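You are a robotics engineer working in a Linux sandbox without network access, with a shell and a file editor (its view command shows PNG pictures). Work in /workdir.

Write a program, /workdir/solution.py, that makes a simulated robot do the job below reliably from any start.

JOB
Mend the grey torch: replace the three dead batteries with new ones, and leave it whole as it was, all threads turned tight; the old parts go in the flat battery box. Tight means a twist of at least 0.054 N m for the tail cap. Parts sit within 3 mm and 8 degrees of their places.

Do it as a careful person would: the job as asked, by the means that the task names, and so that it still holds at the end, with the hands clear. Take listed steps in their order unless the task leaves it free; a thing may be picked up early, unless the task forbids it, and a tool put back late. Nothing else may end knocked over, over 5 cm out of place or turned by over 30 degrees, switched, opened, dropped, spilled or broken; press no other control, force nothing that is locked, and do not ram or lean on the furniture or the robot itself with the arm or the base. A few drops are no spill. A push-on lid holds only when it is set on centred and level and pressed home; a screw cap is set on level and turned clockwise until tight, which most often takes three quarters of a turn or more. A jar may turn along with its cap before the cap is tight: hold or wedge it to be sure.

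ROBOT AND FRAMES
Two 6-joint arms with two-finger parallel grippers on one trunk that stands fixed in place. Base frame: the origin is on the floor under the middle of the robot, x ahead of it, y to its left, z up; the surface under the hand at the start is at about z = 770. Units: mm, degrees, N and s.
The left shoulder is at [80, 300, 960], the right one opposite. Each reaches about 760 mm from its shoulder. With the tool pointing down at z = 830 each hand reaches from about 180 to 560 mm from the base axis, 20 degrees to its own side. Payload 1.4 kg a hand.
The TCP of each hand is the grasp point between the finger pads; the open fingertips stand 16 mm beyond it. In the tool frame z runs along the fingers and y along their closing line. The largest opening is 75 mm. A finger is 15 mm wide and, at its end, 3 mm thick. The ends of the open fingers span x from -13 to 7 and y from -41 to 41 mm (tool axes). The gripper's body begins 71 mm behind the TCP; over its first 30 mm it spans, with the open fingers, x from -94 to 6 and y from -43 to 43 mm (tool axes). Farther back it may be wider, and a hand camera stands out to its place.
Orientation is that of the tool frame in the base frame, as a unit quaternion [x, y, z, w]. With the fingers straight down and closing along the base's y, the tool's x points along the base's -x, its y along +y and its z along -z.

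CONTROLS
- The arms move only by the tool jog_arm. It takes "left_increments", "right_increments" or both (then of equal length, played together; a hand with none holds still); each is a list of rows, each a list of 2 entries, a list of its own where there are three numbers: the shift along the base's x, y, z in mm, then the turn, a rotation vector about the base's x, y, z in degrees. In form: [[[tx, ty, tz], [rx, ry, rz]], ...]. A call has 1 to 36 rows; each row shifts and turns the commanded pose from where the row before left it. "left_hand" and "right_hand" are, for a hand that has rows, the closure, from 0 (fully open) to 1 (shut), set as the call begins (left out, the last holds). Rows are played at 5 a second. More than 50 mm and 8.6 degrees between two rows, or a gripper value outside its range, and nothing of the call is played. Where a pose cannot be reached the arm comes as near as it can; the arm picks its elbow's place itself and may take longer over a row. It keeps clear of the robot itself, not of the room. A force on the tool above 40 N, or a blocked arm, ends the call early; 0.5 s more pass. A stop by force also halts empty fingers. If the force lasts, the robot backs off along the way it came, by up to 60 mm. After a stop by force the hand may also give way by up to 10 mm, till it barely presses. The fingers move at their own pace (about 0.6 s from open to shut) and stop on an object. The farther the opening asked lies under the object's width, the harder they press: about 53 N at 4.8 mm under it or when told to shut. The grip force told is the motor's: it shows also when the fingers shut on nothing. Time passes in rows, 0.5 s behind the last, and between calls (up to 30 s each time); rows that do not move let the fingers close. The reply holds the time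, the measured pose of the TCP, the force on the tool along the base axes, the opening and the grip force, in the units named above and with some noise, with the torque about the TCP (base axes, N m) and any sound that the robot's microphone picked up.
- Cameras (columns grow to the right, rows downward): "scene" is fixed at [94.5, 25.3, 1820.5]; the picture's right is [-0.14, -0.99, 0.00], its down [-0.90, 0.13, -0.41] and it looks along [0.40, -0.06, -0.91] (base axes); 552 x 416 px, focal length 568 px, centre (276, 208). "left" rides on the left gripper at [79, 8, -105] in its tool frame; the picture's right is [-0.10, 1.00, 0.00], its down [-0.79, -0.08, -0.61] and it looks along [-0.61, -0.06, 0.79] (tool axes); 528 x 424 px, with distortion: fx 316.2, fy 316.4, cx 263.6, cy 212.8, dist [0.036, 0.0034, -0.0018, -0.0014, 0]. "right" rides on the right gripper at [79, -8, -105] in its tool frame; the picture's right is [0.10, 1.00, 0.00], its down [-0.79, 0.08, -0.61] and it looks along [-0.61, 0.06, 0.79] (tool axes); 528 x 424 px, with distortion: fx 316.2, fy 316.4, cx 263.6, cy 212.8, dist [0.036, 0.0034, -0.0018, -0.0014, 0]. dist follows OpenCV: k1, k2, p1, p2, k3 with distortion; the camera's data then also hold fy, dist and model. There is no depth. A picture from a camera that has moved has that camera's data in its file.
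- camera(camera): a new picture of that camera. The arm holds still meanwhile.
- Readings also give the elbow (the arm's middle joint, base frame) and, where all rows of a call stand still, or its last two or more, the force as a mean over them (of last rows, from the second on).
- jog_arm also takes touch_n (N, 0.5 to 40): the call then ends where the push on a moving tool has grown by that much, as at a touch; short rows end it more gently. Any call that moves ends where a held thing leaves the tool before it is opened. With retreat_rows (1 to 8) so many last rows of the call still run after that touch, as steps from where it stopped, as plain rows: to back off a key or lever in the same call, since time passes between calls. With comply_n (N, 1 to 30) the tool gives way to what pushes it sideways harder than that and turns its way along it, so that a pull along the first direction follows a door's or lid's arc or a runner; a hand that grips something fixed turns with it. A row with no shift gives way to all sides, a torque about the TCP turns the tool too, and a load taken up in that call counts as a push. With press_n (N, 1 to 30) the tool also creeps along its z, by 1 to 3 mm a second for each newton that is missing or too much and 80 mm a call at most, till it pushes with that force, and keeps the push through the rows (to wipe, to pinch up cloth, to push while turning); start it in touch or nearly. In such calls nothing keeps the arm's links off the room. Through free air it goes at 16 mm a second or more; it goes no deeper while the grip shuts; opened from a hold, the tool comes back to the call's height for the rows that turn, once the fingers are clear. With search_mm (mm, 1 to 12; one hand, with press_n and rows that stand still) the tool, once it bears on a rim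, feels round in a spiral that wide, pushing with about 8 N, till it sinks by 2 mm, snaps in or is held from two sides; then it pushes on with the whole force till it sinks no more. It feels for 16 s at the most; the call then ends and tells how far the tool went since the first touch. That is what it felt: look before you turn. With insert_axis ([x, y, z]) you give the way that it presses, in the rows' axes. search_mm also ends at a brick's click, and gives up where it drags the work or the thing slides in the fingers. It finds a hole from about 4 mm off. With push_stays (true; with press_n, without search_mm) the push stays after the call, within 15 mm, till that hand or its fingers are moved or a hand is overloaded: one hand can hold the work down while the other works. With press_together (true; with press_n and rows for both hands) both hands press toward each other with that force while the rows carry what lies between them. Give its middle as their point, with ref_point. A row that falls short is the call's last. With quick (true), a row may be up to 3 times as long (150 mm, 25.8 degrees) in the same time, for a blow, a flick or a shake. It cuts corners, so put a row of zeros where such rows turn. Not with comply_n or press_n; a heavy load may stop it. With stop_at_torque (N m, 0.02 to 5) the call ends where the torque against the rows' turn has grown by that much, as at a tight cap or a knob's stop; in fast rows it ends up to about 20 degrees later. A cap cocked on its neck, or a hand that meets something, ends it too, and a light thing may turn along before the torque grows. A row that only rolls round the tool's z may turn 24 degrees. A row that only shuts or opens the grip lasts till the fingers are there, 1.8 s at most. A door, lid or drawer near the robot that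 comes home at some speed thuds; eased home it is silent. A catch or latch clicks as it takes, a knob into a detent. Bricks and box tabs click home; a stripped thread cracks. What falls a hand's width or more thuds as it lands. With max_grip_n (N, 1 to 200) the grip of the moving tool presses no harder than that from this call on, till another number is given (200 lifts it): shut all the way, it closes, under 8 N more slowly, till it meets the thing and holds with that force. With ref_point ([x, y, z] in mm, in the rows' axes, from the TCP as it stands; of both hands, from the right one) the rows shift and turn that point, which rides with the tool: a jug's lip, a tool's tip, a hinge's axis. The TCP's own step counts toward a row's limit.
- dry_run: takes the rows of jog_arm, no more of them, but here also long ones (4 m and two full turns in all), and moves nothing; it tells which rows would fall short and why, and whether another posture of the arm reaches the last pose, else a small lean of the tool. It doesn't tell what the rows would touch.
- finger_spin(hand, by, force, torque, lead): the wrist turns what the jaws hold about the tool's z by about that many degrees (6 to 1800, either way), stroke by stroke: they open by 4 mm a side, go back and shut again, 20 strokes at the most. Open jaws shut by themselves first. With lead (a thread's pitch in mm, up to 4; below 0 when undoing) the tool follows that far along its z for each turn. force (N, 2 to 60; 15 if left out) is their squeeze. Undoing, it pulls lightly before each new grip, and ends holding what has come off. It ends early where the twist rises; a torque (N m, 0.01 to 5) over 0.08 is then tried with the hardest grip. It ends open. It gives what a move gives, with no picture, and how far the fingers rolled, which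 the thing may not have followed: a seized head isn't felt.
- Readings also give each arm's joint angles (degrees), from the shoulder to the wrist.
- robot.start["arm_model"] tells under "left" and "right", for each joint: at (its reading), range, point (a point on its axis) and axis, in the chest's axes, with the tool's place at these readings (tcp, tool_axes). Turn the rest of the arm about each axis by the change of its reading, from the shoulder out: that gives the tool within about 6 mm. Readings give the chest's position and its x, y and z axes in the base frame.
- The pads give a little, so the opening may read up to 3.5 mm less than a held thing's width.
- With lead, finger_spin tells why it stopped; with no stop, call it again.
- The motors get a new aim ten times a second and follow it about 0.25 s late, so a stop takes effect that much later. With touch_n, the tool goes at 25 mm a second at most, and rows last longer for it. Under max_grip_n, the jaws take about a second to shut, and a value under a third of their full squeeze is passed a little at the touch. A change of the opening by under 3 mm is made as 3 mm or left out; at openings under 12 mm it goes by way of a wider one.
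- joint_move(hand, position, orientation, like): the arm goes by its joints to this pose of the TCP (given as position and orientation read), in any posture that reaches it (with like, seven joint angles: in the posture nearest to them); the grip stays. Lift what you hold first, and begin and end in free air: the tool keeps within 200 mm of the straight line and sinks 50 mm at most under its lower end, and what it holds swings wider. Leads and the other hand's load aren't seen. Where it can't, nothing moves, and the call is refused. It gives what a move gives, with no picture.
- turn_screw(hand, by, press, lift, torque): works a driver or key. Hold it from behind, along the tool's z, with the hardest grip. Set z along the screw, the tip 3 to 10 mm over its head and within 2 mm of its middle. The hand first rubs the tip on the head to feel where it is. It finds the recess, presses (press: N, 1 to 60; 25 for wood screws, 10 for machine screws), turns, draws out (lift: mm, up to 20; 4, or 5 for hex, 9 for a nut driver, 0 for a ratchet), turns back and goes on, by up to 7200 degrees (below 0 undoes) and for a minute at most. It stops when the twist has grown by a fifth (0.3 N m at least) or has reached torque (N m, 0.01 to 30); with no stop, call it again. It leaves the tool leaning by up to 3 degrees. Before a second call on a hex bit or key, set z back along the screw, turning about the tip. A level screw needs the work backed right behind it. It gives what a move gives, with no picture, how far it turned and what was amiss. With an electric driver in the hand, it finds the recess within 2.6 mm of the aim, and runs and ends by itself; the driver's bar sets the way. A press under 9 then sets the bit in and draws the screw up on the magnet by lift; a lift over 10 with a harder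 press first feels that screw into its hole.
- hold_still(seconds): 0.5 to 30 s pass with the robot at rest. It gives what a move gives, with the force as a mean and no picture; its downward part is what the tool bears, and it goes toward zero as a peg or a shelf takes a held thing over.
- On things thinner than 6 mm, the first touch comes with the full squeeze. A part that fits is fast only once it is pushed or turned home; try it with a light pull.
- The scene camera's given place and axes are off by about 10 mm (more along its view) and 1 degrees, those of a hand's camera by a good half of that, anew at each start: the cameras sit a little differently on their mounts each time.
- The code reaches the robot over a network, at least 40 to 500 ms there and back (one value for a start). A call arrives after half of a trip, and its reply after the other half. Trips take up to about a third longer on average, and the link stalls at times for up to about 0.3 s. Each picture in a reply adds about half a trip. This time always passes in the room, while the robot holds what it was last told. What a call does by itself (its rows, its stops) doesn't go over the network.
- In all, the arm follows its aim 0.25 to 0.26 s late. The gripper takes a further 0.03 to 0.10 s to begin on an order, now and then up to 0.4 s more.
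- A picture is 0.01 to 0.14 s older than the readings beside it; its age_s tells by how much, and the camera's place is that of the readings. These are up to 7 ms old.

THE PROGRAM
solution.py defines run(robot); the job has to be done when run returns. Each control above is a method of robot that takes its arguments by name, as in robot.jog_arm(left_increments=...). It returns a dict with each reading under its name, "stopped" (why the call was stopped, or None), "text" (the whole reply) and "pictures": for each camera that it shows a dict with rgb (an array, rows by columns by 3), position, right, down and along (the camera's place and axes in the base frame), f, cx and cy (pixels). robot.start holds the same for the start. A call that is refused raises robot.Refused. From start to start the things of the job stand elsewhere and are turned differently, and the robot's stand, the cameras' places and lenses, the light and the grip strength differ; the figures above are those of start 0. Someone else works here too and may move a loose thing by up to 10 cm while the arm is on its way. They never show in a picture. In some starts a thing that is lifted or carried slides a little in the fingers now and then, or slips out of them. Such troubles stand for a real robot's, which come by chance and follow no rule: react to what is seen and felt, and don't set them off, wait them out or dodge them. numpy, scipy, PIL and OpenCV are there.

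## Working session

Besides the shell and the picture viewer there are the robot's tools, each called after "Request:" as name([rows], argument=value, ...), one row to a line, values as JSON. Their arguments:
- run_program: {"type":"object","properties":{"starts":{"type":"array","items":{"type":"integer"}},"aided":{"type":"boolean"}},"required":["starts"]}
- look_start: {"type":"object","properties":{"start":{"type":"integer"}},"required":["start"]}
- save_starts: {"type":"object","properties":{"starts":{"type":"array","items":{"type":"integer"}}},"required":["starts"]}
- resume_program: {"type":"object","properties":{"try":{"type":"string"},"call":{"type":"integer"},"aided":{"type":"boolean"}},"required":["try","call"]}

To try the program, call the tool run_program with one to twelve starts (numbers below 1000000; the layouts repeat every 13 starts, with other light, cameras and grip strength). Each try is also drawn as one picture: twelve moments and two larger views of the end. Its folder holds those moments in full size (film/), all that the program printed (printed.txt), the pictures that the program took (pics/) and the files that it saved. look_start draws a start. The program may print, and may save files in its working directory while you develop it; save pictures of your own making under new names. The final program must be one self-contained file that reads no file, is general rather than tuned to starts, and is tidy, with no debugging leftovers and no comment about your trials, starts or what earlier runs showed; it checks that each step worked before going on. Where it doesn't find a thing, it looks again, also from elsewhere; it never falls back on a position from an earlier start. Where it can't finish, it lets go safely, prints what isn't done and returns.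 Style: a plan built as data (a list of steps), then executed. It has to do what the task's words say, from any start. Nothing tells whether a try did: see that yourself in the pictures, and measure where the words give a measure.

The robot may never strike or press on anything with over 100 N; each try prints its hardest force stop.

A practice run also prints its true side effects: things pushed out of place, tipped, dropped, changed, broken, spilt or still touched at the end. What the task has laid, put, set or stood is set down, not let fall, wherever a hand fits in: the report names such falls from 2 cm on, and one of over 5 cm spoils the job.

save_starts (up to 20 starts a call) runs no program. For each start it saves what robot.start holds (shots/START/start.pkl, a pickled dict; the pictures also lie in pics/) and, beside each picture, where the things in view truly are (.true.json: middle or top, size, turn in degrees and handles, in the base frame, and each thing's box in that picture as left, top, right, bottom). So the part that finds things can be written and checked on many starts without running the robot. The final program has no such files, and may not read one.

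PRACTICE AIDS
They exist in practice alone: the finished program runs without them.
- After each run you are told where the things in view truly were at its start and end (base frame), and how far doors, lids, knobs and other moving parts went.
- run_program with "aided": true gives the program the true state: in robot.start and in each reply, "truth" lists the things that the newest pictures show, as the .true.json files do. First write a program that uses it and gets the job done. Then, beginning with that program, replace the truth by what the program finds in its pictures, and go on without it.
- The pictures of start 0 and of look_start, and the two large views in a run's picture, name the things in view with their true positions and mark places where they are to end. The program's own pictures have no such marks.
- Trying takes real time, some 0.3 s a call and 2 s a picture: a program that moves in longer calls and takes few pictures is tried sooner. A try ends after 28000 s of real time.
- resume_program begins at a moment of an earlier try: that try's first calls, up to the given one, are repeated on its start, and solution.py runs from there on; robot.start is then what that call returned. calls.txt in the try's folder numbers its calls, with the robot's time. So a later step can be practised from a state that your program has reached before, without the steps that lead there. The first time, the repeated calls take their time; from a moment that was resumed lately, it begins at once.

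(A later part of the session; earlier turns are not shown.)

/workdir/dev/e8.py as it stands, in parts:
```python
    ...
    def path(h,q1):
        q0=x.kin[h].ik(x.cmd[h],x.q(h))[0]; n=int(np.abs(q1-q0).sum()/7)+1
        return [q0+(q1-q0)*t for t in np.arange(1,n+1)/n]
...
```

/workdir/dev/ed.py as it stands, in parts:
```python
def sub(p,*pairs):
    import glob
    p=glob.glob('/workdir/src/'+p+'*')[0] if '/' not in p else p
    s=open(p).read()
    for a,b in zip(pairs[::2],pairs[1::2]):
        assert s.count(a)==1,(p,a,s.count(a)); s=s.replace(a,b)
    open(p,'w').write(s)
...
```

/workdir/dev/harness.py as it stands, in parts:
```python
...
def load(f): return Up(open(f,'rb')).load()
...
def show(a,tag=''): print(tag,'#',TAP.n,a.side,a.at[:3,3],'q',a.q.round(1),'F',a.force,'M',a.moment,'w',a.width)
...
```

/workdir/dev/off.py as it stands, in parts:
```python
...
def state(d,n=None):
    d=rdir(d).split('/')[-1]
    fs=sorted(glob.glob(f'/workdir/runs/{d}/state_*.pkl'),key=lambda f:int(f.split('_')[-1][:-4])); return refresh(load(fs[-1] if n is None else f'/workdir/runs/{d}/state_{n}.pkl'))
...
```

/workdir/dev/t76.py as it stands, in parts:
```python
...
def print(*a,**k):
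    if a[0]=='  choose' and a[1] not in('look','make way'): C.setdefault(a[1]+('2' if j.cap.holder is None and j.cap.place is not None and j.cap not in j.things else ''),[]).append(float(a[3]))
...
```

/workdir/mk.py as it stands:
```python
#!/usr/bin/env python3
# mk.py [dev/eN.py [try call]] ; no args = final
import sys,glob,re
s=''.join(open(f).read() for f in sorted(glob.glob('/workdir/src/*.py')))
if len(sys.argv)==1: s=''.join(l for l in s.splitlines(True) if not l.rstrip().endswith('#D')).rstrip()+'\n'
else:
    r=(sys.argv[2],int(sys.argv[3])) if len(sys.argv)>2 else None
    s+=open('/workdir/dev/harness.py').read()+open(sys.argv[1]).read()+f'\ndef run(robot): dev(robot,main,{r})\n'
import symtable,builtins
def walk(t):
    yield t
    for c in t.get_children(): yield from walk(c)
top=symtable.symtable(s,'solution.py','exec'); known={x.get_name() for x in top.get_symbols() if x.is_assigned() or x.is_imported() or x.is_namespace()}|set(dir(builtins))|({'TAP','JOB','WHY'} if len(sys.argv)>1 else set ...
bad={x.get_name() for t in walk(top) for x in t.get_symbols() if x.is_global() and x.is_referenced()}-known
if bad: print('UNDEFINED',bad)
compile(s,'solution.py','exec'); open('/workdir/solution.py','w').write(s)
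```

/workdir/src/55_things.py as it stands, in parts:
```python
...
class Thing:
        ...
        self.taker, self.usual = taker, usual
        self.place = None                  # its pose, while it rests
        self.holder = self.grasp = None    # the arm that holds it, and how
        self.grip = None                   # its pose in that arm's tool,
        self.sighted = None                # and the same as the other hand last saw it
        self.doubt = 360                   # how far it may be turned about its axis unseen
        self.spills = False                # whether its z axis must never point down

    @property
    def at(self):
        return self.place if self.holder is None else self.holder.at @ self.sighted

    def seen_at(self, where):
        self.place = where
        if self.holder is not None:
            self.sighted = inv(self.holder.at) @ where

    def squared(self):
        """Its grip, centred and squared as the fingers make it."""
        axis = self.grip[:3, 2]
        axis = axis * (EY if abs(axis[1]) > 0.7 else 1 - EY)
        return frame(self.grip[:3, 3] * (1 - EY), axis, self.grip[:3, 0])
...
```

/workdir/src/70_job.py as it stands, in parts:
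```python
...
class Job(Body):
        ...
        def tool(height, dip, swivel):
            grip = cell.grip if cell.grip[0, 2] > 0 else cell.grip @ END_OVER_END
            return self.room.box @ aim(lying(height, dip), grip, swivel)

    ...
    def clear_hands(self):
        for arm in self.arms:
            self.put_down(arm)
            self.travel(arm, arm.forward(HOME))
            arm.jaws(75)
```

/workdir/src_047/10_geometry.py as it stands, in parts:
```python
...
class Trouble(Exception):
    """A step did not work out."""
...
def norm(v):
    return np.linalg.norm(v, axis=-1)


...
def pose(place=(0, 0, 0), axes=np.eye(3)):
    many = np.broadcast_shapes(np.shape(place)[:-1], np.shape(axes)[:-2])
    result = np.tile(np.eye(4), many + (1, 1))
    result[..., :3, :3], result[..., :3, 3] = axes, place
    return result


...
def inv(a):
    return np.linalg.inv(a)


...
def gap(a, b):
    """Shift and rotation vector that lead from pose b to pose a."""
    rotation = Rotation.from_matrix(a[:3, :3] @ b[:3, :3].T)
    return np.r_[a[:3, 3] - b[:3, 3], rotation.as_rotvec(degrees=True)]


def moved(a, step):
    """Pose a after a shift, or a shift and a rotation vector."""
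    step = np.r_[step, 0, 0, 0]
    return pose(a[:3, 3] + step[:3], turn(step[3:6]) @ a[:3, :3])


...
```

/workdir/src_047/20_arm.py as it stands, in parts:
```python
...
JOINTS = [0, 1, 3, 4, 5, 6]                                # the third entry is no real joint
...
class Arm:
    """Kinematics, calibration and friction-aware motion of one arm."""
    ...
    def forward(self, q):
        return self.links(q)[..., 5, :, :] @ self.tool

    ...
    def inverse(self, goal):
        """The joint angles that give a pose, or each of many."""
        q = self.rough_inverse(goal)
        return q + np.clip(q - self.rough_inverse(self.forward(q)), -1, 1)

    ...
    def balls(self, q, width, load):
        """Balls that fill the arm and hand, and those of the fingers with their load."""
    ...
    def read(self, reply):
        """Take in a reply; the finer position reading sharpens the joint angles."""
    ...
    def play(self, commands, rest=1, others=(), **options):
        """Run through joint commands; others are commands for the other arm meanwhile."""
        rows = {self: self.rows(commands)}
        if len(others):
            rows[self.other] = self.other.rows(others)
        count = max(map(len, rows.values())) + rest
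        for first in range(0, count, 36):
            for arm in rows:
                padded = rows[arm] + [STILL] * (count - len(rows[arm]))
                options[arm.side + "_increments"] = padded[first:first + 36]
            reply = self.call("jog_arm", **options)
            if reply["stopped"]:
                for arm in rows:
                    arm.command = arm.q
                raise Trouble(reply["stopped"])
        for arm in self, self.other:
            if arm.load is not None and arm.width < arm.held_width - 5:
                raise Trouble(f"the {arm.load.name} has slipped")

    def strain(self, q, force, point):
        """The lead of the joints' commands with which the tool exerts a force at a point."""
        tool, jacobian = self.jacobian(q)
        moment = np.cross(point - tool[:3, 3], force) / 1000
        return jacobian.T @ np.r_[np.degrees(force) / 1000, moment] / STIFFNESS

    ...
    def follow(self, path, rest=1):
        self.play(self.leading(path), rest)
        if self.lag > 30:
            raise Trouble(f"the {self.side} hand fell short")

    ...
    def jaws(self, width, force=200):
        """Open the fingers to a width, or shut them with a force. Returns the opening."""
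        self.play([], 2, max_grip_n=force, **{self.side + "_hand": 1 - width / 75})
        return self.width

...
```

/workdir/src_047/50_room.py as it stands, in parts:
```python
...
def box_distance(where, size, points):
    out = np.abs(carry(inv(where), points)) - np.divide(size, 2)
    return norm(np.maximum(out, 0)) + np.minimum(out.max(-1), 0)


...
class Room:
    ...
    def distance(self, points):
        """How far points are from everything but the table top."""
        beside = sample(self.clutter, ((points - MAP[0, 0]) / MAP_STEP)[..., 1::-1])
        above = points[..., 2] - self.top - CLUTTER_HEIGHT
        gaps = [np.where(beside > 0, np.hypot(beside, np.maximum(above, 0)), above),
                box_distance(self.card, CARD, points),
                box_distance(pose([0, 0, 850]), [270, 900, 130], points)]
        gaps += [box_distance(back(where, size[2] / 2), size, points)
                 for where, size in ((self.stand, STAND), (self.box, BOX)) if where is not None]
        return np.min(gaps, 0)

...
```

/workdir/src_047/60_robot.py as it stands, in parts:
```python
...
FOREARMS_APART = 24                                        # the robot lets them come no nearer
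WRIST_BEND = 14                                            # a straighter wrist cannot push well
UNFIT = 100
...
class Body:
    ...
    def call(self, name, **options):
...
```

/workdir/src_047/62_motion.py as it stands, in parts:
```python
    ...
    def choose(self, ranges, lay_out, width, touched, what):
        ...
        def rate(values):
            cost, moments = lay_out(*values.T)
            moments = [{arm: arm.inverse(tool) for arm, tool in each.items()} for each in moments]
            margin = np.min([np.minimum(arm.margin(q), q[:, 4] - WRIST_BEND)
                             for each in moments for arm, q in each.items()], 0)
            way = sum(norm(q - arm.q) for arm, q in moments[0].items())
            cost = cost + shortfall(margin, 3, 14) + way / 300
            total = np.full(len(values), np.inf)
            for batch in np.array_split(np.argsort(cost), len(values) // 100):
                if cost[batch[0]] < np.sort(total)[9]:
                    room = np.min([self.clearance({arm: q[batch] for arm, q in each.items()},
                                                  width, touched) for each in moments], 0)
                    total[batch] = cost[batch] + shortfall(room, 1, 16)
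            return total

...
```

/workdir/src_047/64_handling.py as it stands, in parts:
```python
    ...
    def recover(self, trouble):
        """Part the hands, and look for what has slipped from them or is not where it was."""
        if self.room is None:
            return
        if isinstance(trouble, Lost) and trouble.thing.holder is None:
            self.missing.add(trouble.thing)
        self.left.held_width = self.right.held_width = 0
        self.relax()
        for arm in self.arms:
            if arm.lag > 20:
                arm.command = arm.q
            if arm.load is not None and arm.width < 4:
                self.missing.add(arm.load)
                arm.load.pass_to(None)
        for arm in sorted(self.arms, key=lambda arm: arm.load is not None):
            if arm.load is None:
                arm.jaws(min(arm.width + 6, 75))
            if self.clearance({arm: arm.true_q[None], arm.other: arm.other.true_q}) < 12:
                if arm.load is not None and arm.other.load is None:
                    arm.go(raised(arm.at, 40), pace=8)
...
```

```bash
cd /workdir && cat > dev/t82.py <<'E'
exec(open('/workdir/dev/off.py').read())
for run,ns,side in (('047_start51',(551,556),'left'),('047_start41',(922,923,925,927,929),'right')):
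    j=state(run); a=getattr(j,side)
    for n,name,kw,r in load(f'/workdir/runs/{run}/log.pkl'):
        if n in ns and name!='camera':
            q=np.array(r[side+'_joint angles'])[JOINTS]
            body,tips=a.balls(q+a.offset,30,None)
            d=box_distance(pose([0,0,850]),[270,900,130],body[:,:3])-body[:,3]
            print(run,n,q,r[side+'_position'],[l[:200] for l in r['text'].split('\n') if 'leant' in l])
            k=np.argsort(body[:,0]-body[:,3]+np.abs(body[:,1])*.7)[:4]
            for i in k: print('   ',i,body[i].round(),d[i].round())
E
python3 dev/t82.py; grep -n -B12 -A14 "! 923" runs/047_start41/log.txt | cut -c1-200
```

```text
047_start51 551 [ 60.3  21.3 117.2  51.3 142.9 102. ] [299.8, 94.6, 855.2] []
    21 [187.  18. 851.  38.] 14.0
    20 [220.  41. 986.  45.] 65.0
    5 [ 227.   27. 1058.   42.] 128.0
    4 [ 206.   62. 1088.   42.] 145.0
047_start51 556 [ 60.4  21.6 117.1  51.  143.5 102.6] [301.6, 93.6, 854.7] []
    21 [189.  17. 850.  38.] 16.0
    20 [220.  40. 984.  45.] 65.0
    5 [ 226.   26. 1057.   42.] 127.0
    4 [ 206.   61. 1087.   42.] 144.0
047_start41 922 [ 70.2  62.   79.7  35.7 171.1 -40.1] [362.2, 39.3, 855.9] []
    1 [ 158.  -17. 1052.   42.] 97.0
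    0 [ 144.  -54. 1083.   42.] 127.0
    2 [ 171.   21. 1021.   42.] 70.0
    3 [185.  58. 990.  42.] 48.0
047_start41 923 [ 71.7  63.7  76.9  43.5 171.2 -32.9] [350.3, 42.1, 852.8] []
    1 [ 152.  -10. 1046.   42.] 90.0
    0 [ 139.  -49. 1076.   42.] 119.0
    2 [ 165.   28. 1016.   42.] 63.0
    3 [177.  66. 985.  42.] 40.0
047_start41 925 [ 71.4  62.9  79.5  34.3 172.3 -38.8] [353.9, 46.0, 851.5] []
    1 [ 153.  -13. 1048.   42.] 92.0
    0 [ 140.  -51. 1080.   42.] 123.0
    2 [ 165.   24. 1016.   42.] 64.0
    3 [178.  61. 985.  42.] 40.0
047_start41 927 [ 71.4  62.5  82.6  25.5 175.3 -44.2] [353.7, 46.5, 854.0] []
    1 [ 152.  -16. 1048.   42.] 92.0
    0 [ 140.  -51. 1081.   42.] 124.0
    2 [ 164.   20. 1015.   42.] 62.0
    3 [176.  56. 981.  42.] 36.0
047_start41 929 [ 70.3  61.2  93.7 -16.9 176.9 -75.5] [363.2, 46.6, 853.4] ['the right forearm leant on something, up to 5 N']
    2 [ 165.    4. 1008.   42.] 56.0
    1 [ 154.  -26. 1047.   42.] 92.0
    0 [ 143.  -56. 1087.   42.] 130.0
    3 [175.  33. 969.  42.] 25.0
378-  choose turn the cap [308.06 118.81 850.39 128.83  52.42   4.01  -0.62   0.37] 103.07
379-    cost [0.83] [308.1 118.8 850.4 128.8  52.4   4.   -0.6   0.4]
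380-      [('right', array([40., 56., 71., 58., 41., 87.]), np.float64(24.0)), ('left', array([ 29., -19., 145.,  19.,  76., -19.]), np.float64(30.0))] room [-4.7]
381-      [('right', array([40., 56., 71., 58., 41., 87.]), np.float64(24.0)), ('left', array([ 38., -29., 156.,  16.,  82., -91.]), np.float64(20.0))] room [25.5]
382-      [('right', array([40., 56., 71., 58., 41., 87.]), np.float64(24.0)), ('left', array([ 35., -23., 149.,  18.,  80., -53.]), np.float64(26.0))] room [6.1]
383-      [('right', array([40., 56., 71., 58., 41., 87.]), np.float64(24.0)), ('left', array([ 21., -17., 145.,  19.,  72.,  15.]), np.float64(31.0))] room [-3.9]
384-      [('right', array([40., 56., 71., 58., 41., 87.]), np.float64(24.0)), ('left', array([ 14., -17., 148.,  17.,  69.,  49.]), np.float64(27.0))] room [25.5]
385-      [('right', array([40., 56., 71., 58., 41., 87.]), np.float64(24.0)), ('left', array([ 25., -30., 141.,  35.,  74., -22.]), np.float64(35.0))] room [25.5]
386-      [('right', array([40., 56., 71., 58., 41., 87.]), np.float64(24.0)), ('left', array([  8., -27., 143.,  35.,  65.,  43.]), np.float64(32.0))] room [25.5]
387-      [('right', array([36., 56., 64., 69., 42., 81.]), np.float64(18.0))] room [15.6]
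388-screw the tail cap tight: there is no room or reach to turn the cap
389-  TROUBLE 921 ['carry_out', 'screw_cap', 'start_thread', 'present_tail', 'meet', 'choose']
390:  ! 923 jog_arm None ["right hand out of reach, approached as far as the arm can: row 3 (row 3: the arm would meet the robot's body; short by 8.0 mm and 1.0 degrees)"]
391-screw the tail cap tight: the right hand fell short
392-  TROUBLE 923 ['carry_out', 'recover', 'back_off', 'follow']
393-  ! 925 jog_arm None ["right hand out of reach, approached as far as the arm can: row 5 (row 5: the arm would meet the robot's body; short by 6.0 mm and 0.0 degrees)"]
394-  choose turn the cap [386.2   -5.54 850.   153.34  38.31 -28.6  -23.54   0.76] 103.1
395-    cost [0.82] [386.2  -5.5 850.  153.3  38.3 -28.6 -23.5   0.8]
396-      [('right', array([22., 44., 89., 44., 47., 61.]), np.float64(43.0)), ('left', array([ 54.,   8., 133.,  -9., 111.,  -6.]), np.float64(42.0))] room [-4.6]
397-      [('right', array([22., 44., 89., 44., 47., 61.]), np.float64(43.0)), ('left', array([ 61.,  12., 139., -18., 116., -81.]), np.float64(36.0))] room [0.4]
398-      [('right', array([22., 44., 89., 44., 47., 61.]), np.float64(43.0)), ('left', array([ 59.,  10., 134., -12., 114., -42.]), np.float64(41.0))] room [-4.4]
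399-      [('right', array([22., 44., 89., 44., 47., 61.]), np.float64(43.0)), ('left', array([ 49.,   5., 136., -11., 107.,  31.]), np.float64(39.0))] room [0.4]
400-      [('right', array([22., 44., 89., 44., 47., 61.]), np.float64(43.0)), ('left', array([ 45.,   4., 142., -16., 104.,  68.]), np.float64(33.0))] room [0.4]
401-      [('right', array([22., 44., 89., 44., 47., 61.]), np.float64(43.0)), ('left', array([ 58.,  -5., 137.,   1., 114.,  -3.]), np.float64(39.0))] room [0.4]
402-      [('right', array([22., 44., 89., 44., 47., 61.]), np.float64(43.0)), ('left', array([ 48., -11., 146.,  -4., 107.,  70.]), np.float64(30.0))] room [0.4]
403-      [('right', array([18., 41., 85., 54., 47., 55.]), np.float64(33.0))] room [16.]
404-screw the tail cap tight: there is no room or reach to turn the cap
```

```bash
cd /workdir; cat dev/harness.py | sed -n 1,200p | cut -c1-220; cat dev/all.py; sed -n 1,40p src/10_geometry.py
```

```text
# ---- development harness
import pickle,time,os,traceback
np.set_printoptions(precision=2,suppress=True,linewidth=200)
LIMIT=[2200]
class Tap:
    def __init__(s,robot,n=0): s.rb=robot; s.Refused=getattr(robot,'Refused',ZeroDivisionError); s.start=robot.start; s.n=n; s.log=[]; s.things=robot.start.get('truth',[]); s.truth={t['name']:t for t in s.things}; s.t=0
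    def __getattr__(s,name):
        def f(**kw):
            if s.t>LIMIT[0]: raise SystemError('time limit')
            r=getattr(s.rb,name)(**kw); s.n+=1; s.t=r.get('time',s.t)
            if r.get('truth'): s.things=r['truth']; s.truth.update({t['name']:t for t in s.things})
            extra=[l for l in r['text'].split('\n') if not l.startswith(('time','left_','right_','chest','taken','left joints allow','right joints allow','head pan','stops so far'))]
            if r['stopped'] or extra: print('  !',s.n,name,r['stopped'],[e[:150] for e in extra])
            s.log.append((s.n,name,kw,{k:v for k,v in r.items() if k not in('pictures','truth')})); return r
        return f
    def tr(s,*names):
        for t in s.things:
            if t['name'] in names: print('    T',t['name'],t.get('centre',t.get('top')),'yaw',t.get('yaw'),'tilt',t.get('tilt'),t.get('foot_top_z',''),t.get('now',''))
    def rel(s,name):
        T={t['name']:t for t in s.things}
        try: print('    T rel',name,(np.subtract(T[name]['centre'],T['torch']['centre'])@frame([0,0,0],-np.array(T['grey torch zoom head']['axis']),EZ)[:3,:3]).round(1))
        except KeyError: pass
    def phase(s,where): return true_phase(s.things,where)
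def true_phase(things,where):
    c=[t['centre'] for t in things if t['name']=='battery carrier']
    if not c: return None
    v=[(np.subtract(t['centre'],c[0]),t['name']) for t in things if 'centre' in t]
    v=[x@where[:3,:3] for x,n in v if n.endswith('battery') and norm(x)<8.3 or n.endswith('contact spring') and norm(x)<30]
    return round(float(np.degrees(np.angle(np.exp(3j*np.radians(azimuth(np.array(v)))).sum()))/3)) if v else None
def _vget(v): return {k:x for k,x in v.__dict__.items() if k not in('colour','tone','grey','free')}|{'_free':np.packbits(v.free>0)}
def _vset(v,d):
    if isinstance(d.get('hands'),dict): d['hands']=list(d['hands'].values())
    v.loads=[]; v.__dict__.update(d); v.free=np.unpackbits(v.__dict__.pop('_free')).reshape(v.rgb.shape[:2])
View.__getstate__,View.__setstate__=_vget,_vset
import types,copyreg
class Pk(pickle.Pickler):
    def persistent_id(s,o):
        if isinstance(o,Tap): return 'TAP'
        if isinstance(o,(Grasp,Shape)):
            for k,x in list(globals().items()):
                if x is o and k.isupper(): return k
        if isinstance(o,(type,types.FunctionType)) and globals().get(o.__name__) is o and o.__module__==Tap.__module__: return o.__name__
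class Up(pickle.Unpickler):
    def persistent_load(s,p): return globals().get(p)
def dump(o,f):
    with open(f,'wb') as h: Pk(h).dump(o)
def load(f): return Up(open(f,'rb')).load()
VIEWS={}; _look=Arm.look
def look(a,*p,**k):
    v=_look(a,*p,**k); v.n=TAP.n; v.truth=TAP.things; v.tag='/'.join(f.name for f in traceback.extract_stack()[-5:-1]); VIEWS[v.n]=v; flush(7); return v
def flush(keep):
    with open('views.pkl','ab') as h:
        while len(VIEWS)>keep: n=min(VIEWS); Pk(h).dump({n:VIEWS.pop(n)})
Arm.look=look
_fit=fit_shape
def fit_shape(shape,guess,spread,views,about=None):
    r=_fit(shape,guess,spread,views,about)
    views[-1].__dict__.setdefault('fits',[]).append((shape,guess,*r)); return r
def explain(s,lay_out,v,width,touched):
    c,ms=lay_out(*np.array([v],float).T); print('    cost',np.round(c,2),np.round(v,1))
    for m in ms:
        q={a:a.inverse(t) for a,t in m.items()}
        print('     ',[(a.side,x[0].round(),a.margin(x)[0].round()) for a,x in q.items()],'room',s.clearance(q,width,touched).round(1))
def mark(tag=''):
    import resource
    if JOB.things: JOB.survey=[]
    if tag!='end': JOB.last_step=tag
    dump(JOB,f'state_{TAP.n}.pkl'); print(f'== mark {TAP.n} t={TAP.t:.0f} {tag}',time.strftime('%H:%M'),resource.getrusage(0).ru_maxrss//1024,'MB')
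def whole(j,until=None):
    plan=make_plan(j); names=[p[0] for p in plan]; last=getattr(j,'last_step',None)
    for st in plan[names.index(last)+1 if last in names else 0:]:
        if not carry_out(j,*st): print('FAILED',st[0]); return
        if st[0]==until or os.path.exists('/workdir/STOP'): return
def refresh(J):
    C=globals().get('Job',Body); fresh=C.__new__(C); J.__class__=C
    class R0: start=pickle.load(open('/workdir/shots/1/start.pkl','rb'))
    fresh.__init__(R0)
    for o,f in zip([J]+J.arms,[fresh]+fresh.arms):
        o.__dict__.pop('band',0)
        for k,x in f.__dict__.items(): o.__dict__.setdefault(k,x)
    for k,x in J.__dict__.items():
        for t in (x if isinstance(x,list) else [x]):
            if isinstance(t,Thing):
                if hasattr(t,'taker'): t.taker=getattr(J,t.taker.side)
                t.__dict__.setdefault('sighted',t.grip)
                for kk,xx in fresh.cap.__dict__.items(): t.__dict__.setdefault(kk,xx)
    for a in J.arms: a.twists[:,:3,:3]=np.cross(np.eye(3),a.axes[:,None]); a.twists[:,:3,3]=np.cross(a.pivots,a.axes)
    J.carrier.shape=carrier_shape(J.paints)
    J.left.other,J.right.other=J.right,J.left; return J
def dev(robot,main,resume):
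    global TAP,JOB
    TAP=Tap(robot,resume[1] if resume else 0); import sys; out=sys.stdout; sys.stdout=open('log.txt','w',buffering=1)
    if resume: JOB=refresh(load(f'/workdir/runs/{resume[0]}/state_{resume[1]}.pkl'))
    else: JOB=globals().get('Job',Body)(TAP)
    try: main(JOB)
    except Exception: print(traceback.format_exc()); print(traceback.format_exc()[-200:],file=out)
    finally: mark('end'); flush(0); dump(TAP.log,'log.pkl'); sys.stdout=out
def show(a,tag=''): print(tag,'#',TAP.n,a.side,a.at[:3,3],'q',a.q.round(1),'F',a.force,'M',a.moment,'w',a.width)
ASLANT=BY_NEAR_END; Block=Tub
def main(j): whole(j)
"""Replace the three cells of the grey torch.

Units are mm, degrees and N. A pose is a 4 x 4 matrix in the base frame unless it is
said otherwise; most helpers also take stacks of them. The job is the list of steps made by make_plan(), near the end.
"""
import itertools
from contextlib import suppress
from functools import partial

import cv2
import numpy as np
import scipy.sparse as sparse
from numpy.lib.stride_tricks import sliding_window_view
from scipy.ndimage import gaussian_filter1d
from scipy.optimize import least_squares, minimize
from scipy.spatial.transform import Rotation

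TABLE_Z = 770.0
EX, EY, EZ = np.eye(3)


class Trouble(Exception):
    """A step did not work out."""


class Lost(Trouble):
    """A thing is not where it should be."""

    def __init__(self, thing):
        super().__init__(f"the {thing.name} is not where it should be")
        self.thing = thing


class OutOfReach(Trouble):
    """No posture serves."""


# ---------------------------------------------------------------- geometry

def norm(v):
```

```bash
cd /workdir && sed -n 40,135p src/10_geometry.py | grep -A3 "^def " | grep -v '^--' | grep -v '^$' | cut -c1-130 | head -70; python3 - <<'E'
import json,glob
for s in range(13):
    f=glob.glob(f'/workdir/shots/{s}/pics/*scene*.true.json')[0]
    d=json.load(open(f)); d=d if isinstance(d,list) else d.get('things',d)
    print(s,[(t['name'][:8],[round(x) for x in t.get('centre',t.get('top'))[:2]]) for t in d if t['name'] in('torch','flat battery box') or 'stand' in t['name']])
E
```

```text
def norm(v):
    return np.linalg.norm(v, axis=-1)
def unit(v):
    v = np.asarray(v, float)
    return v / (norm(v)[..., None] + 1e-12)
def turn(vector):
    """Rotation matrix of a rotation vector."""
    vector = np.asarray(vector, float)
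    return Rotation.from_rotvec(vector.reshape(-1, 3), True).as_matrix().reshape(*vector.shape, 3)
def angle(a, b):
    return np.degrees(np.arccos(np.clip((unit(a) * unit(b)).sum(-1), -1, 1)))
def heading(azimuth, elevation=0.0):
    az, el = np.radians(np.broadcast_arrays(azimuth, elevation))
    return np.stack([np.cos(az) * np.cos(el), np.sin(az) * np.cos(el), np.sin(el)], -1)
def azimuth(v):
    return np.degrees(np.arctan2(v[..., 1], v[..., 0]))
def wrap(degrees, period=360):
    return (degrees + period / 2) % period - period / 2
def pose(place=(0, 0, 0), axes=np.eye(3)):
    many = np.broadcast_shapes(np.shape(place)[:-1], np.shape(axes)[:-2])
    result = np.tile(np.eye(4), many + (1, 1))
    result[..., :3, :3], result[..., :3, 3] = axes, place
def frame(place, z, x):
    """Pose with the given z axis, and its x axis as near to x as may be."""
    z, y = np.broadcast_arrays(unit(z), unit(np.cross(z, x)))
    return pose(place, np.stack([np.cross(y, z), y, z], -1))
def spin(vector):
    return pose(axes=turn(vector))
def inv(a):
    return np.linalg.inv(a)
def carry(a, points):
    """Points given in the frame a, expressed in the frame that a is given in."""
    if a.ndim == 2:
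        return np.asarray(points, float) @ a[:3, :3].T + a[:3, 3]
def back(a, distance):
    """A pose drawn back along its own z."""
    return a @ pose(np.multiply.outer(distance, -EZ))
def gap(a, b):
    """Shift and rotation vector that lead from pose b to pose a."""
    rotation = Rotation.from_matrix(a[:3, :3] @ b[:3, :3].T)
    return np.r_[a[:3, 3] - b[:3, 3], rotation.as_rotvec(degrees=True)]
def moved(a, step):
    """Pose a after a shift, or a shift and a rotation vector."""
    step = np.r_[step, 0, 0, 0]
    return pose(a[:3, 3] + step[:3], turn(step[3:6]) @ a[:3, :3])
def grid(*ranges):
    return np.array(list(itertools.product(*ranges)), float)
def place_balls(a, balls):
    """Like carry, for balls given as x, y, z and radius."""
    centres = carry(a, balls[:, :3])
    return np.concatenate([centres, balls[:, 3:] + 0 * centres[..., :1]], -1)
def ball_gap(some, others):
    """The least distance between two sets of balls."""
    a, b = some[..., :3], others[..., :3].swapaxes(-1, -2)
    squares = (a * a).sum(-1, keepdims=True) + (b * b).sum(-2, keepdims=True) - 2 * a @ b
0 [('torch', [439, -51]), ('flat bat', [659, -355]), ('battery ', [511, 123])]
1 [('torch', [342, 147]), ('battery ', [427, 254])]
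2 [('torch', [351, 87]), ('battery ', [346, 256]), ('flat bat', [498, -178])]
3 [('torch', [316, 228]), ('flat bat', [556, -125]), ('battery ', [404, 310])]
4 [('torch', [440, -116]), ('battery ', [425, 172]), ('flat bat', [533, -304])]
5 [('torch', [366, 173]), ('flat bat', [597, -340]), ('flat bat', [597, -340])]
6 [('torch', [454, -13]), ('battery ', [418, 243])]
7 [('torch', [357, 90]), ('battery ', [384, 289])]
8 [('torch', [289, 167]), ('flat bat', [521, -308]), ('flat bat', [521, -308]), ('battery ', [376, 166])]
9 [('torch', [437, -102]), ('flat bat', [509, -355])]
10 [('torch', [355, 210]), ('battery ', [457, 225])]
11 [('torch', [263, 151]), ('battery ', [390, 275])]
12 [('torch', [395, -94]), ('flat bat', [514, -301]), ('flat bat', [514, -301])]
```

```bash
cd /workdir && cat > dev/e40.py <<'E'
def main(j):
    a=j.left; Q=np.array([40,21.3,105,51,120,60.])
    def mid(tag):
        r=[]
        for s in (1,-1):
            a.play(list(np.linspace(a.command,Q+4*s,8)[1:])+list(np.linspace(Q+4*s,Q,3)[1:]),4); r.append(a.command-a.q)
        print(tag,TAP.n,np.mean(r,0),'right',j.right.command-j.right.q)
    def sync():
        t=inv(a.base)@a.forward(a.command); q0,t0=a.q,TAP.t; like=np.insert(a.command,2,0)
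        try:
            r=j.call('joint_move',hand='left',position=t[:3,3].tolist(),orientation=Rotation.from_matrix(t[:3,:3]).as_quat().tolist(),like=like.tolist())
            print('sync',TAP.t-t0,a.q-q0,a.command-a.q,a.width,r['left_grasp_force'])
        except Trouble as e: print(e)
    a.jaws(0,20)
    mid('first'); sync(); mid('synced'); sync(); mid('synced')
    G=np.array([63,21.3,121,51.3,143,102])
    a.play(np.linspace(a.command,G,12)[1:],3); show(a); c=a.command; sync(); a.command=c
    mid('guard'); sync(); mid('synced')
    a.play(np.linspace(a.command,G,12)[1:].tolist()+np.linspace(G,Q,12)[1:].tolist(),3)
    mid('guard in passing'); sync(); mid('synced')
E
./mk.py dev/e40.py
```

```text
(no output)
```

Request:
run_program(starts=[0], aided=true)

```text
start 0: the program ran to its end; ended at 57 s after 22 calls; force stops 0; side effects: none; picture: runs/048_start0/film.png
truly, at the start (base frame, mm): torch middle [439.0, -51.0, 822.0], turned -120.0 degrees; new white battery middle [485.0, 164.0, 798.0], turned 160.0 degrees; new white battery middle [493.0, 120.0, 798.0], turned 160.0 degrees; new white battery middle [501.0, 76.0, 798.0], turned 160.0 degrees; tail cap middle [439.0, -51.0, 867.0], turned -120.0 degrees; flat battery box top [659.0, -355.0, 773.0], turned -75.0 degrees; drive gear middle [410.0, -305.0, 792.0], turned -90.0 degrees; storage cell middle [425.0, -253.0, 789.0], turned -90.0 degrees; middle gear middle [410.0, -370.0, 786.0], turned -90.0 degrees; storage cell middle [505.0, -253.0, 789.0], turned -90.0 degrees; small gear middle [515.0, -305.0, 788.0], turned -90.0 degrees; dynamo middle [515.0, -370.0, 791.0], turned -90.0 degrees; upper case middle [405.0, -505.0, 792.0], turned -90.0 degrees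; battery stand middle [511.0, 123.0, 781.0], turned -80.0 degrees; assembly board middle [455.0, -505.0, 779.0], turned -90.0 degrees; lower case middle [515.0, -505.0, 796.0], turned -90.0 degrees
truly, at the end (base frame, mm): torch middle [439.0, -51.0, 822.0], turned -120.0 degrees; new white battery middle [485.0, 164.0, 798.0], turned 160.0 degrees; new white battery middle [493.0, 120.0, 798.0], turned 160.0 degrees; new white battery middle [501.0, 76.0, 798.0], turned 160.0 degrees; tail cap middle [439.0, -51.0, 867.0], turned -120.0 degrees; flat battery box top [659.0, -355.0, 773.0], turned -75.0 degrees; drive gear middle [410.0, -305.0, 792.0], turned -90.0 degrees; storage cell middle [425.0, -253.0, 789.0], turned -90.0 degrees; middle gear middle [410.0, -370.0, 786.0], turned -90.0 degrees; storage cell middle [505.0, -253.0, 789.0], turned -90.0 degrees; small gear middle [515.0, -305.0, 788.0], turned -90.0 degrees; dynamo middle [515.0, -370.0, 791.0], turned -90.0 degrees; grey torch button middle [439.0, -51.0, 875.0], slid to -0.0 (shut 0.0, open 2.0); battery stand middle [511.0, 123.0, 781.0], turned -80.0 degrees; grey torch zoom head middle [439.0, -51.0, 786.0], slid to 0.0 (shut 0.0, open 14.0); upper case middle [405.0, -505.0, 792.0], turned -90.0 degrees
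truly, parts that move: grey torch button slides from 0 (shut) to 2 (open) mm: -0 at the start, -0 to -0 on the way, -0 at the end; grey torch zoom head slides from 0 (shut) to 14 (open) mm: 0 at the start, 0 to 0 on the way, 0 at the end
```

```bash
cd /workdir && cut -c1-260 $(ls -d runs/048* | tail -1)/log.txt
```

```text
first 3 [ 0.04  0.01 -0.41  0.31  0.01  0.05] right [ 0.07 -0.    0.    0.    0.02 -0.  ]
sync 0.7999999999999989 [-0.01 -0.01 -0.    0.21  0.01 -0.  ] [ 0.26  0.86 -0.09  0.73  0.62  0.49] 0.3 0.0
synced 6 [-0.14 -0.15 -0.42  0.33  0.02 -0.04] right [ 0.05  0.    0.    0.    0.02 -0.01]
sync 0.7999999999999972 [-0.04  0.05 -0.06  0.18 -0.02  0.01] [ 0.    0.71 -0.07  0.82  0.7   0.4 ] 0.3 0.0
synced 9 [ 0.13 -0.12  0.06  0.07 -0.01  0.15] right [ 0.07 -0.    0.    0.    0.02 -0.  ]
  ! 10 jog_arm None ["left hand out of reach, approached as far as the arm can: row 9 (row 9: the arm would meet the robot's body; short by 6.0 mm and 3.0 degrees)"]
 # 10 left [297.08 105.14 849.41] q [ 55.9  20.2 115.9  50.9 135.3  88.7] F [0.8 0.9 2. ] M [-0.04  0.05 -0.06] w 0.3
the robot refuses: it found no way there; nothing moved
guard 12 [ 3.96 -7.87 12.12 -9.47  5.05  5.6 ] right [-0.   -0.    0.01  0.01  0.    0.  ]
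sync 0.8999999999999986 [ 3.72 -6.11 11.99 -7.2   4.29  4.6 ] [ 0.31 -1.    0.62 -1.68  1.49  1.4 ] 0.3 0.0
synced 15 [ 0.07 -0.04 -0.36  0.23  0.04  0.05] right [-0.   -0.    0.01  0.01  0.    0.  ]
  ! 16 jog_arm None ["left hand out of reach, approached as far as the arm can: row 9 (row 9: the arm would meet the robot's body; short by 5.0 mm and 3.0 degrees)"]
  ! 17 jog_arm None ["left hand out of reach, approached as far as the arm can: row 1 (row 1: the arm would meet the robot's body; short by 8.0 mm and 2.0 degrees)"]
guard in passing 18 [-15.77   0.98 -11.18   0.65 -15.47 -28.75] right [-0.   -0.    0.01  0.01  0.    0.  ]
sync 1.0 [-15.71   1.13 -10.53   0.74 -13.01 -24.91] [-0.07 -0.23 -0.84  0.28 -2.71 -3.7 ] 0.3 0.0
synced 21 [-0.08  0.14 -0.26 -0.1   0.11 -0.1 ] right [-0.03 -0.    0.01  0.01 -0.04  0.01]
== mark 21 t=57 end 06:59 103 MB
```

```bash
cd /workdir; cat > dev/t83.py <<'E'
exec(open('/workdir/dev/off.py').read())
import re
j=state('048_start0'); a=j.left
C=a.forward(a.first_q); M=C.copy()
for n,name,kw,r in load('/workdir/runs/048_start0/log.pkl'):
    if name=='joint_move': C=M.copy(); continue
    m=re.search(r'out of reach.*?row (\d+)',r['text'])
    for k,d in enumerate(kw['left_increments']):
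        M=moved(M,np.ravel(d))
        if not m or k<int(m[1]): C=moved(C,np.ravel(d))
    q=np.array(r['left_joint angles'])[JOINTS]
    print(n,m and m[1],r['time'],len(kw['left_increments']),(a.inverse(C)-q).round(1))
E
python3 dev/t83.py
```

```text
1 None 5.4 2 [-0.1 -0.  -0.  -0.  -0.   0. ]
2 None 8.6 13 [-0.2 -0.8 -0.7 -0.3 -0.6 -0.4]
3 None 11.9 13 [ 0.3  0.9 -0.1  0.9  0.6  0.5]
5 None 15.9 13 [-0.3 -1.1 -0.7 -0.3 -0.6 -0.5]
6 None 19.1 13 [-0.1  0.8 -0.1  1.   0.7  0.4]
8 None 23.2 13 [ 0.  -1.  -0.5 -0.3 -0.6 -0.3]
9 None 26.4 13 [0.2 0.8 0.6 0.4 0.6 0.6]
10 9 28.8 14 [2.9 1.1 2.2 0.3 3.5 5.7]
11 None 32.1 13 [ 1.4 -3.6  3.7 -3.8  1.2  1.8]
12 None 35.4 13 [ 1.5 -2.1  4.7 -2.6  2.7  2.6]
14 None 39.5 13 [-0.3 -0.7 -0.9 -0.5 -0.5 -0.7]
15 None 42.8 13 [0.4 0.6 0.2 1.  0.6 0.8]
16 9 45.2 25 [3.  1.  2.1 0.5 3.7 5.8]
17 1 46.0 13 [3.7 2.1 2.2 1.6 3.5 6.5]
18 None 49.2 13 [3.7 2.  1.8 2.3 3.  6.8]
20 None 53.5 13 [-0.2 -0.8 -0.3 -1.  -0.5 -0.6]
21 None 56.7 13 [ 0.1  1.1 -0.2  0.8  0.7  0.4]
```

```bash
cd /workdir && sed -i 's/k<int(m\[1\])/k<int(m[1])-1/' dev/t83.py && python3 dev/t83.py | tail -10
```

```text
10 9 28.8 14 [0.8 1.1 0.7 0.3 1.4 1.8]
11 None 32.1 13 [ 0.1 -1.1 -0.3 -0.8 -0.4 -0. ]
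12 None 35.4 13 [0.2 0.4 0.7 0.4 1.1 0.8]
14 None 39.5 13 [-0.3 -0.7 -0.9 -0.5 -0.5 -0.7]
15 None 42.8 13 [0.4 0.6 0.2 1.  0.6 0.8]
16 9 45.2 25 [0.9 1.  0.6 0.5 1.6 1.9]
17 1 46.0 13 [0.9 1.  0.6 0.5 1.5 1.6]
18 None 49.2 13 [0.9 0.9 0.2 1.2 1.  1.9]
20 None 53.5 13 [-0.2 -0.8 -0.3 -1.  -0.5 -0.6]
21 None 56.7 13 [ 0.1  1.1 -0.2  0.8  0.7  0.4]
```

```bash
cd /workdir && cat dev/ed.py && python3 - <<'E'
import sys; sys.path.insert(0,'/workdir/dev'); from ed import *
sub('20','''    @property
    def lag(self):
        """How far the tool is from where it is told to be."""
        return norm(gap(self.forward(self.command), self.forward(self.q)))

''','',
'''            if reply["stopped"]:
                for arm in rows:
                    arm.command = arm.q
                raise Trouble(reply["stopped"])
''','''            if reply["stopped"]:
                raise Trouble(reply["stopped"])
            if "out of reach" in reply["text"]:
                for arm in rows:
                    arm.anchor()
                break
''',
'''    def strain(self''','''    def anchor(self):
        """Aim the arm at where it is: after a call that was cut short, its aim is not known."""
        self.command, tool = self.q, inv(self.base) @ self.forward(self.q)
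        with suppress(Trouble):
            self.call("joint_move", hand=self.side, position=tool[:3, 3].tolist(),
                      orientation=Rotation.from_matrix(tool[:3, :3]).as_quat().tolist(),
                      like=np.insert(self.q, 2, 0).tolist())

    def strain(self''',
'if self.lag > 30:','if len(path) and norm(gap(self.forward(path[-1]), self.at)) > 30:')
sub('60','''            for arm in self.arms:
                arm.command = arm.q
''','')
sub('64','''        if self.room is None:
            return
''','''        for arm in self.arms:
            arm.anchor()
        if self.room is None:
            return
''','''            if arm.lag > 20:
                arm.command = arm.q
''','')
sub('50','[270, 900, 130]','[296, 900, 156]')
sub('62','q[:, 4] - WRIST_BEND)','WRIST_SWING - np.abs(q[:, 4] - 90))')
sub('60','WRIST_BEND = 14  ','WRIST_SWING = 76 ')
E
grep -n "WRIST_BEND\|\.lag" src/*.py dev/t16.py dev/mock.py; cat dev/t16.py dev/mock.py | cut -c1-230
```

```text
def sub(p,*pairs):
    import glob
    p=glob.glob('/workdir/src/'+p+'*')[0] if '/' not in p else p
    s=open(p).read()
    for a,b in zip(pairs[::2],pairs[1::2]):
        assert s.count(a)==1,(p,a,s.count(a)); s=s.replace(a,b)
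    open(p,'w').write(s)
def redef(p,name,text):
    """replace a def/class (any indent) by text"""
    import glob,re
    p=glob.glob('/workdir/src/'+p+'*')[0]; L=open(p).read().split('\n')
    i=[k for k,l in enumerate(L) if re.match(r' *(def|class) '+name+r'\b',l)]; assert len(i)==1,(name,i); i=i[0]
    ind=len(L[i])-len(L[i].lstrip()); j=i+1
    while j<len(L) and (not L[j].strip() or len(L[j])-len(L[j].lstrip())>ind): j+=1
    while not L[j-1].strip(): j-=1
    L[i:j+(0 if text else 1)]=text.strip('\n').split('\n') if text else []; open(p,'w').write('\n'.join(L))
exec(open('/workdir/dev/mock.py').read())
def _grip(s,a,t,g): a.jaws(g.width); t.grasp=g
Body.grip=_grip
def _feel(s,site,edge,stages):
    p=[12,0,-20] if stages[-1]==ENTERING[-1] else [12,0,-2] if stages is CAPPING else [0,0,0]
    s.left.go(dipped(s.right.load.at@site,p,0)@inv(edge),pace=3)
Job.feel_in=_feel
Job.push=lambda *a:None
Job.stands_proud=lambda *a:np.zeros(2)
Job.measure_both=lambda s,*a:[a.look() for a in s.arms]
TAP.rel=TAP.tr
def _free(s,f):
    for _ in f: s.relax()
    if f[0]==0: return False
    s.left.go(back(s.left.at,40)); return True
Job.comes_free=_free
def _tight(s):
    for p in s.strokes(-1): s.left.follow(p); s.let_go(s.left); return 500
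Job.turn_tight=_tight
Room.find_box=lambda *a:True
_p=print
def print(*a,**k):
    if V_ or 'TROUBLE' in str(a[0]) or ':' in str(a[0]) or str(a[0]).startswith(('---','    ')): _p(*a,**k)
V_=os.environ.get('V')
for s in map(int,sys.argv[1:]):
    j=layout(s); j.torch.shape=TORCH_SHAPE; j.cap.shape=CAP_SHAPE; [setattr(d,'shape',DEAD_SHAPE) for d in j.dead]; t=time.time(); j.torch_place=j.torch.place=pose(np.array([p for n,p in j.T if n=='torch'][0])-[3,0,2.5]); j.things
    j.room.box[:2,3]=np.array([p for n,p in j.T if n=='flat battery box'][0][:2])-[3,0]
    for c,p in zip(j.fresh,sorted([p for n,p in j.T if n=='new white battery'],key=lambda p:p[1])): c.place=pose(np.array(p)-[3,0,2.5]); c.shape=RACKED_SHAPE
    for st in make_plan(j)[2:]:
        if not carry_out(j,*st): _p('FAILED'); break
        if st[0]=='take out the carrier': j.carrier.sighted=j.carrier.grip=j.carrier.grip@twirl(s*60+30)
        print(st[0],round(TAP.t))
    _p(round(time.time()-t,1),round(TAP.t),TAP.n,TAP.pics,'torch off',gap(j.torch.at,j.torch_place)[:3].round())
# kinematic mock: planning only
exec(open('/workdir/dev/off.py').read())
import builtins
class TAP: n=0; t=0; tr=staticmethod(lambda *a:None)
def mark(t=''): pass
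def _play(a,commands,rest=1,others=(),**o):
    n=0
    for x,cs in((a,commands),(a.other,others)):
        n=max(n,len(x.rows(cs)))
        for c in cs: b=x.band(c); x.q=np.clip(x.q,c-b,c+b)
    TAP.n+=1; TAP.t+=(n+rest)*.2+.9
Arm.play=_play
def _look(a): TAP.n+=1; TAP.pics+=1; a.camera=np.eye(4); return a
def fit_turn(*a): return 0,0,np.zeros(3)
def plus_end(*a): return np.random.randn()*.01
def show(*a): pass
Arm.look=_look
def _jaws(a,w,force=200): TAP.n+=1; TAP.t+=2; a.width=w; return w
Arm.jaws=_jaws
Arm.strain=lambda *a,**k:np.zeros(6)
def fit_shape(shape,guess,*a,**k): return guess,1.
def layout(s):
    f=f'/workdir/dev/lay{s}.pkl'
    if not os.path.exists(f):
        j=state(f'014_start{s}',72); j.T={(t['name'],tuple(t.get('centre',t.get('top')))) for v in j.survey for t in v.truth}; j.map_room(); j.survey=[]; dump(j,f)
    TAP.n=TAP.t=TAP.pics=0; return refresh(load(f))
```

```bash
cd /workdir && cat >> dev/mock.py <<'E'
def wide_contact(*a): return 4
def _anchor(a): a.command=a.q
Arm.anchor=_anchor
E
cat fv.py | head -20; sed -n '/mark.*fetch new cell 2/,$p' runs/047_start49/log.txt | grep -v choose | cut -c1-170 | head -70; ./fv.py 047_start49 170 2.6 3 640..666
```

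```text
#!/usr/bin/env python3
# fv.py run size scale cols n...   views with their fits -> v/a.png
exec(open('/workdir/dev/off.py').read())
V=views(sys.argv[1]); size,sc,cols=int(sys.argv[2]),float(sys.argv[3]),int(sys.argv[4]); K=sorted(V); ns=[]
for a in sys.argv[5:] or [':']:
    if ':' in a: ns+=eval(f'K[{a}]')
    elif '..' in a: lo,hi=map(int,a.split('..')); ns+=[k for k in K if lo<=k<=hi]
    else: ns.append(int(a))
ims=[];L=[]
for n in ns:
    v=V[n]; F=getattr(v,'fits',[]); best={}
    for f in F:
        if f[3]>=best.get(id(f[0]),f)[3]: best[id(f[0])]=f
    F=list(best.values())
    ims.append(crop(v,F[-1][2][:3,3] if F else carry(v.tool,8*EZ),size,sc,[Outline(f[0],f[2],v,2).points for f in F])); L.append(f'{n}{v.side[0]} '+' '.join(f'{f[3]:.2f}' for f in F))
sheet(ims,cols,labels=L)
== mark 592 t=1004 fetch new cell 2 04:35 326 MB
  measure 593 r carrier [ 0.8  0.7 -0.3  4.7  1.5  1.2] 0.45 turn 5+-4 err 2
  askew [4.5]
  measure 596 l new cell [ 2.5  0.3 -1.   0.   0.5  0.2] 1.35
  measure 599 l new cell [ 0.3  0.5 -0.8 -0.   0.4 -0.2] 1.33
  measure 602 l new cell [-0.2 -0.8 -0.2  0.   0.5 -0. ] 1.31
  grip 606 new cell 8.8
  measure 608 l new cell [-0.  -0.1  0.  -0.   0.8 -0.4] 1.22
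  measure 614 r carrier [-1.1  0.3 -0.3  2.3  0.7  0.9] 0.62 turn 2+-5 err 0
  measure 616 l carrier [ 0.4 -0.5 -1.2 -0.  -0.2  0.2] 0.61 turn 0+-5 err 0
  measure 619 l carrier [ 1.5  1.6  2.  -0.2  0.   0.8] 0.41 turn 0+-5 err 0
  measure 623 l new cell [ 0.4  0.2  0.6 -0.3 -0.3  0.7] 1.02
  measure 623 l carrier [-1.6 -0.2 -4.7  0.4 -0.1 -1.3] 0.27 turn 0+-6 err -2
  measure 623 r new cell [-0.1 -0.5 -1.1 -0.3 -2.8  2.8] 1.13
  measure 623 r carrier [-0.4 -0.7  3.8 -2.5  0.  -0.4] 0.59 turn -2+-4 err 0
  both [ -7.6 -11.9   4.2] [ -5.2 -15.9   7.5] [ -6.3 -10.3   7.1] [ -3.8 -13.2   8.3]
  ring [ 0.44 -0.01]
  unsettled 638 [-0.26  0.91 -1.91 -0.01  0.06 -0.13]
  feel 642 0 4 [-5.3  2.5  2.7 -0.  19.9 -0. ] 4.0 4.0
  feel 645 3 5 [-1.4  5.  -1.8  1.1 20.  -0.4] 6.0 5.0
  feel 647 5 5 [-0.4  5.1 -2.3  0.4 20.  -0.2] 6.0 7.0
  feel 649 7 5 [ 1.3  5.1 -2.6  0.3 20.  -0.2] 9.0 10.0
  feel 652 4 7 [ 0.   6.2 -6.6 -0.  14.1 -0.7] 7.0 8.0
  feel 655 3 8 [-0.5  5.6 -6.9 -0.5  8.8 -0.5] 10.0 10.0
  feel 658 1 13 [-1.7  4.7 -6.5 -0.4  4.7 -0.8] 16.0 14.0
  feel 661 0 17 [-2.6  4.  -7.9  0.2  3.9 -0.5] 21.0 18.0
  measure 664 r carrier [ 0.2  0.6  4.6 12.1  1.3  2.7] 0.49 turn 12+-9 err -10
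  proud 664 [ -0.4   0.  -20.1  -0.   -0.   19.9] 0.64 [1.2, 1.5]
  ring [ 0.04 -0.01]
  ! 666 jog_arm stopped in row 7 (left hand): the held thing left the tool; the commanded pose is now the measured one ['stopped in row 7 (left hand): the held thing left
put in new cell 2: stopped in row 7 (left hand): the held thing left the tool; the commanded pose is now the measured one
  TROUBLE 666 ['carry_out', 'put_in_cell', 'seat_cell', 'withdraw', 'go', 'follow', 'play']
  spot new cell [0.6, 0.6, 0.55, 0.55] [(array([376., -28., 772.]), 0.43), (array([376., -28., 772.]), 0.32), (array([ 467., -161.,  773.]), 0.22), (array([ 468., -161., 
  measure 680 r carrier [ 0.3  0.1 -0.2  5.   0.1  0.5] 0.68 turn 5+-7 err -15
  askew [13.03]
    cost [0.33] [2.4 0.1]
      [('left', array([42., 55., 67., 56., 89., 37.]), np.float64(35.0))] room [-11.3]
      [('left', array([42., 51., 62., 65., 89., 37.]), np.float64(26.0))] room [27.4]
      [('left', array([42., 52., 63., 62., 89., 37.]), np.float64(28.0))] room [12.3]
    cost [0.3] [-0.1  0.5]
      [('left', array([43., 57., 64., 60., 90., 38.]), np.float64(31.0))] room [-12.5]
      [('left', array([43., 54., 57., 70., 90., 38.]), np.float64(21.0))] room [27.5]
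      [('left', array([43., 54., 60., 67., 90., 38.]), np.float64(24.0))] room [13.1]
  measure 683 r carrier [ 0.7 -1.1  0.6  6.2  4.2 -0.4] 0.66 turn 8+-6 err -23
  measure 695 r carrier [-0.5  1.5 -2.4 -2.2 -1.2  0.1] 0.42 turn -2+-8 err -29
    cost [0.29] [0.  0.5]
      [('right', array([36., 51., 77., 53., 89., 41.]), np.float64(34.0))] room [-12.5]
      [('right', array([36., 47., 72., 63., 89., 41.]), np.float64(24.0))] room [27.4]
      [('right', array([36., 48., 74., 60., 89., 41.]), np.float64(27.0))] room [13.1]
put in new cell 2: there is no room or reach to pick up the new cell
    cost [101.35] [-0.   0.9]
      [('left', array([ 36.,  36., 103.,  41.,  90.,  70.]), np.float64(48.0))] room [29.8]
      [('left', array([36., 30., 98., 51., 90., 70.]), np.float64(40.0))] room [48.]
      [('left', array([ 36.,  32., 100.,  48.,  90.,  70.]), np.float64(42.0))] room [39.3]
  measure 702 l carrier [-0.5  2.3  0.2 -4.1 -2.9 -0.1] 0.5 turn -5+-9 err -24
  measure 705 l carrier [ 0.4 -2.1 -0.  -5.6 -5.1 -0.5] 0.51 turn -8+-9 err -17
  measure 707 l carrier [  0.9  -0.6  -0.4 -10.8  -6.4  -0. ] 0.66 turn -12+-9 err -4
  grip 712 carrier 20.4
  measure 715 l carrier [ 0.2  0.2  0.   7.5  0.2 -0.1] 0.61 turn 8+-11 err -5
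  measure 725 l carrier [-0.9  0.3 -1.7 -5.   0.6 -0.2] 0.61 turn -5+-11 err 3
put in new cell 2: there is no room or reach to pick up the carrier
  measure 731 l carrier [ 2.1  0.3 -1.2  5.  -0.2 -0.6] 0.69 turn 5+-6 err -3
  measure 734 l carrier [ 0.3 -0.1 -1.   0.   0.8  0.1] 0.69 turn 0+-5 err -3
  measure 737 l carrier [-0.2 -0.  -0.1 -2.5  0.3 -0.1] 0.75 turn -2+-6 err 0
  grip 739 carrier 21.2
  measure 744 l carrier [-0.4 -0.1  0.2  0.1 -0.4 -0. ] 0.87 turn 0+-7 err -1
  measure 747 r carrier [-0.6 -0.  -0.9 -8.1 -0.4 -9.5] 0.38 turn -12+-8 err 13
  measure 749 r carrier [0.3 0.  0.5 1.7 0.2 1.9] 0.48 turn 2+-9 err 10
  measure 751 r carrier [ 0.3  0.2 -1.   0.2 -0.5 -0.1] 0.4 turn 0+-8 err 10
  grip 759 carrier 52.8
```

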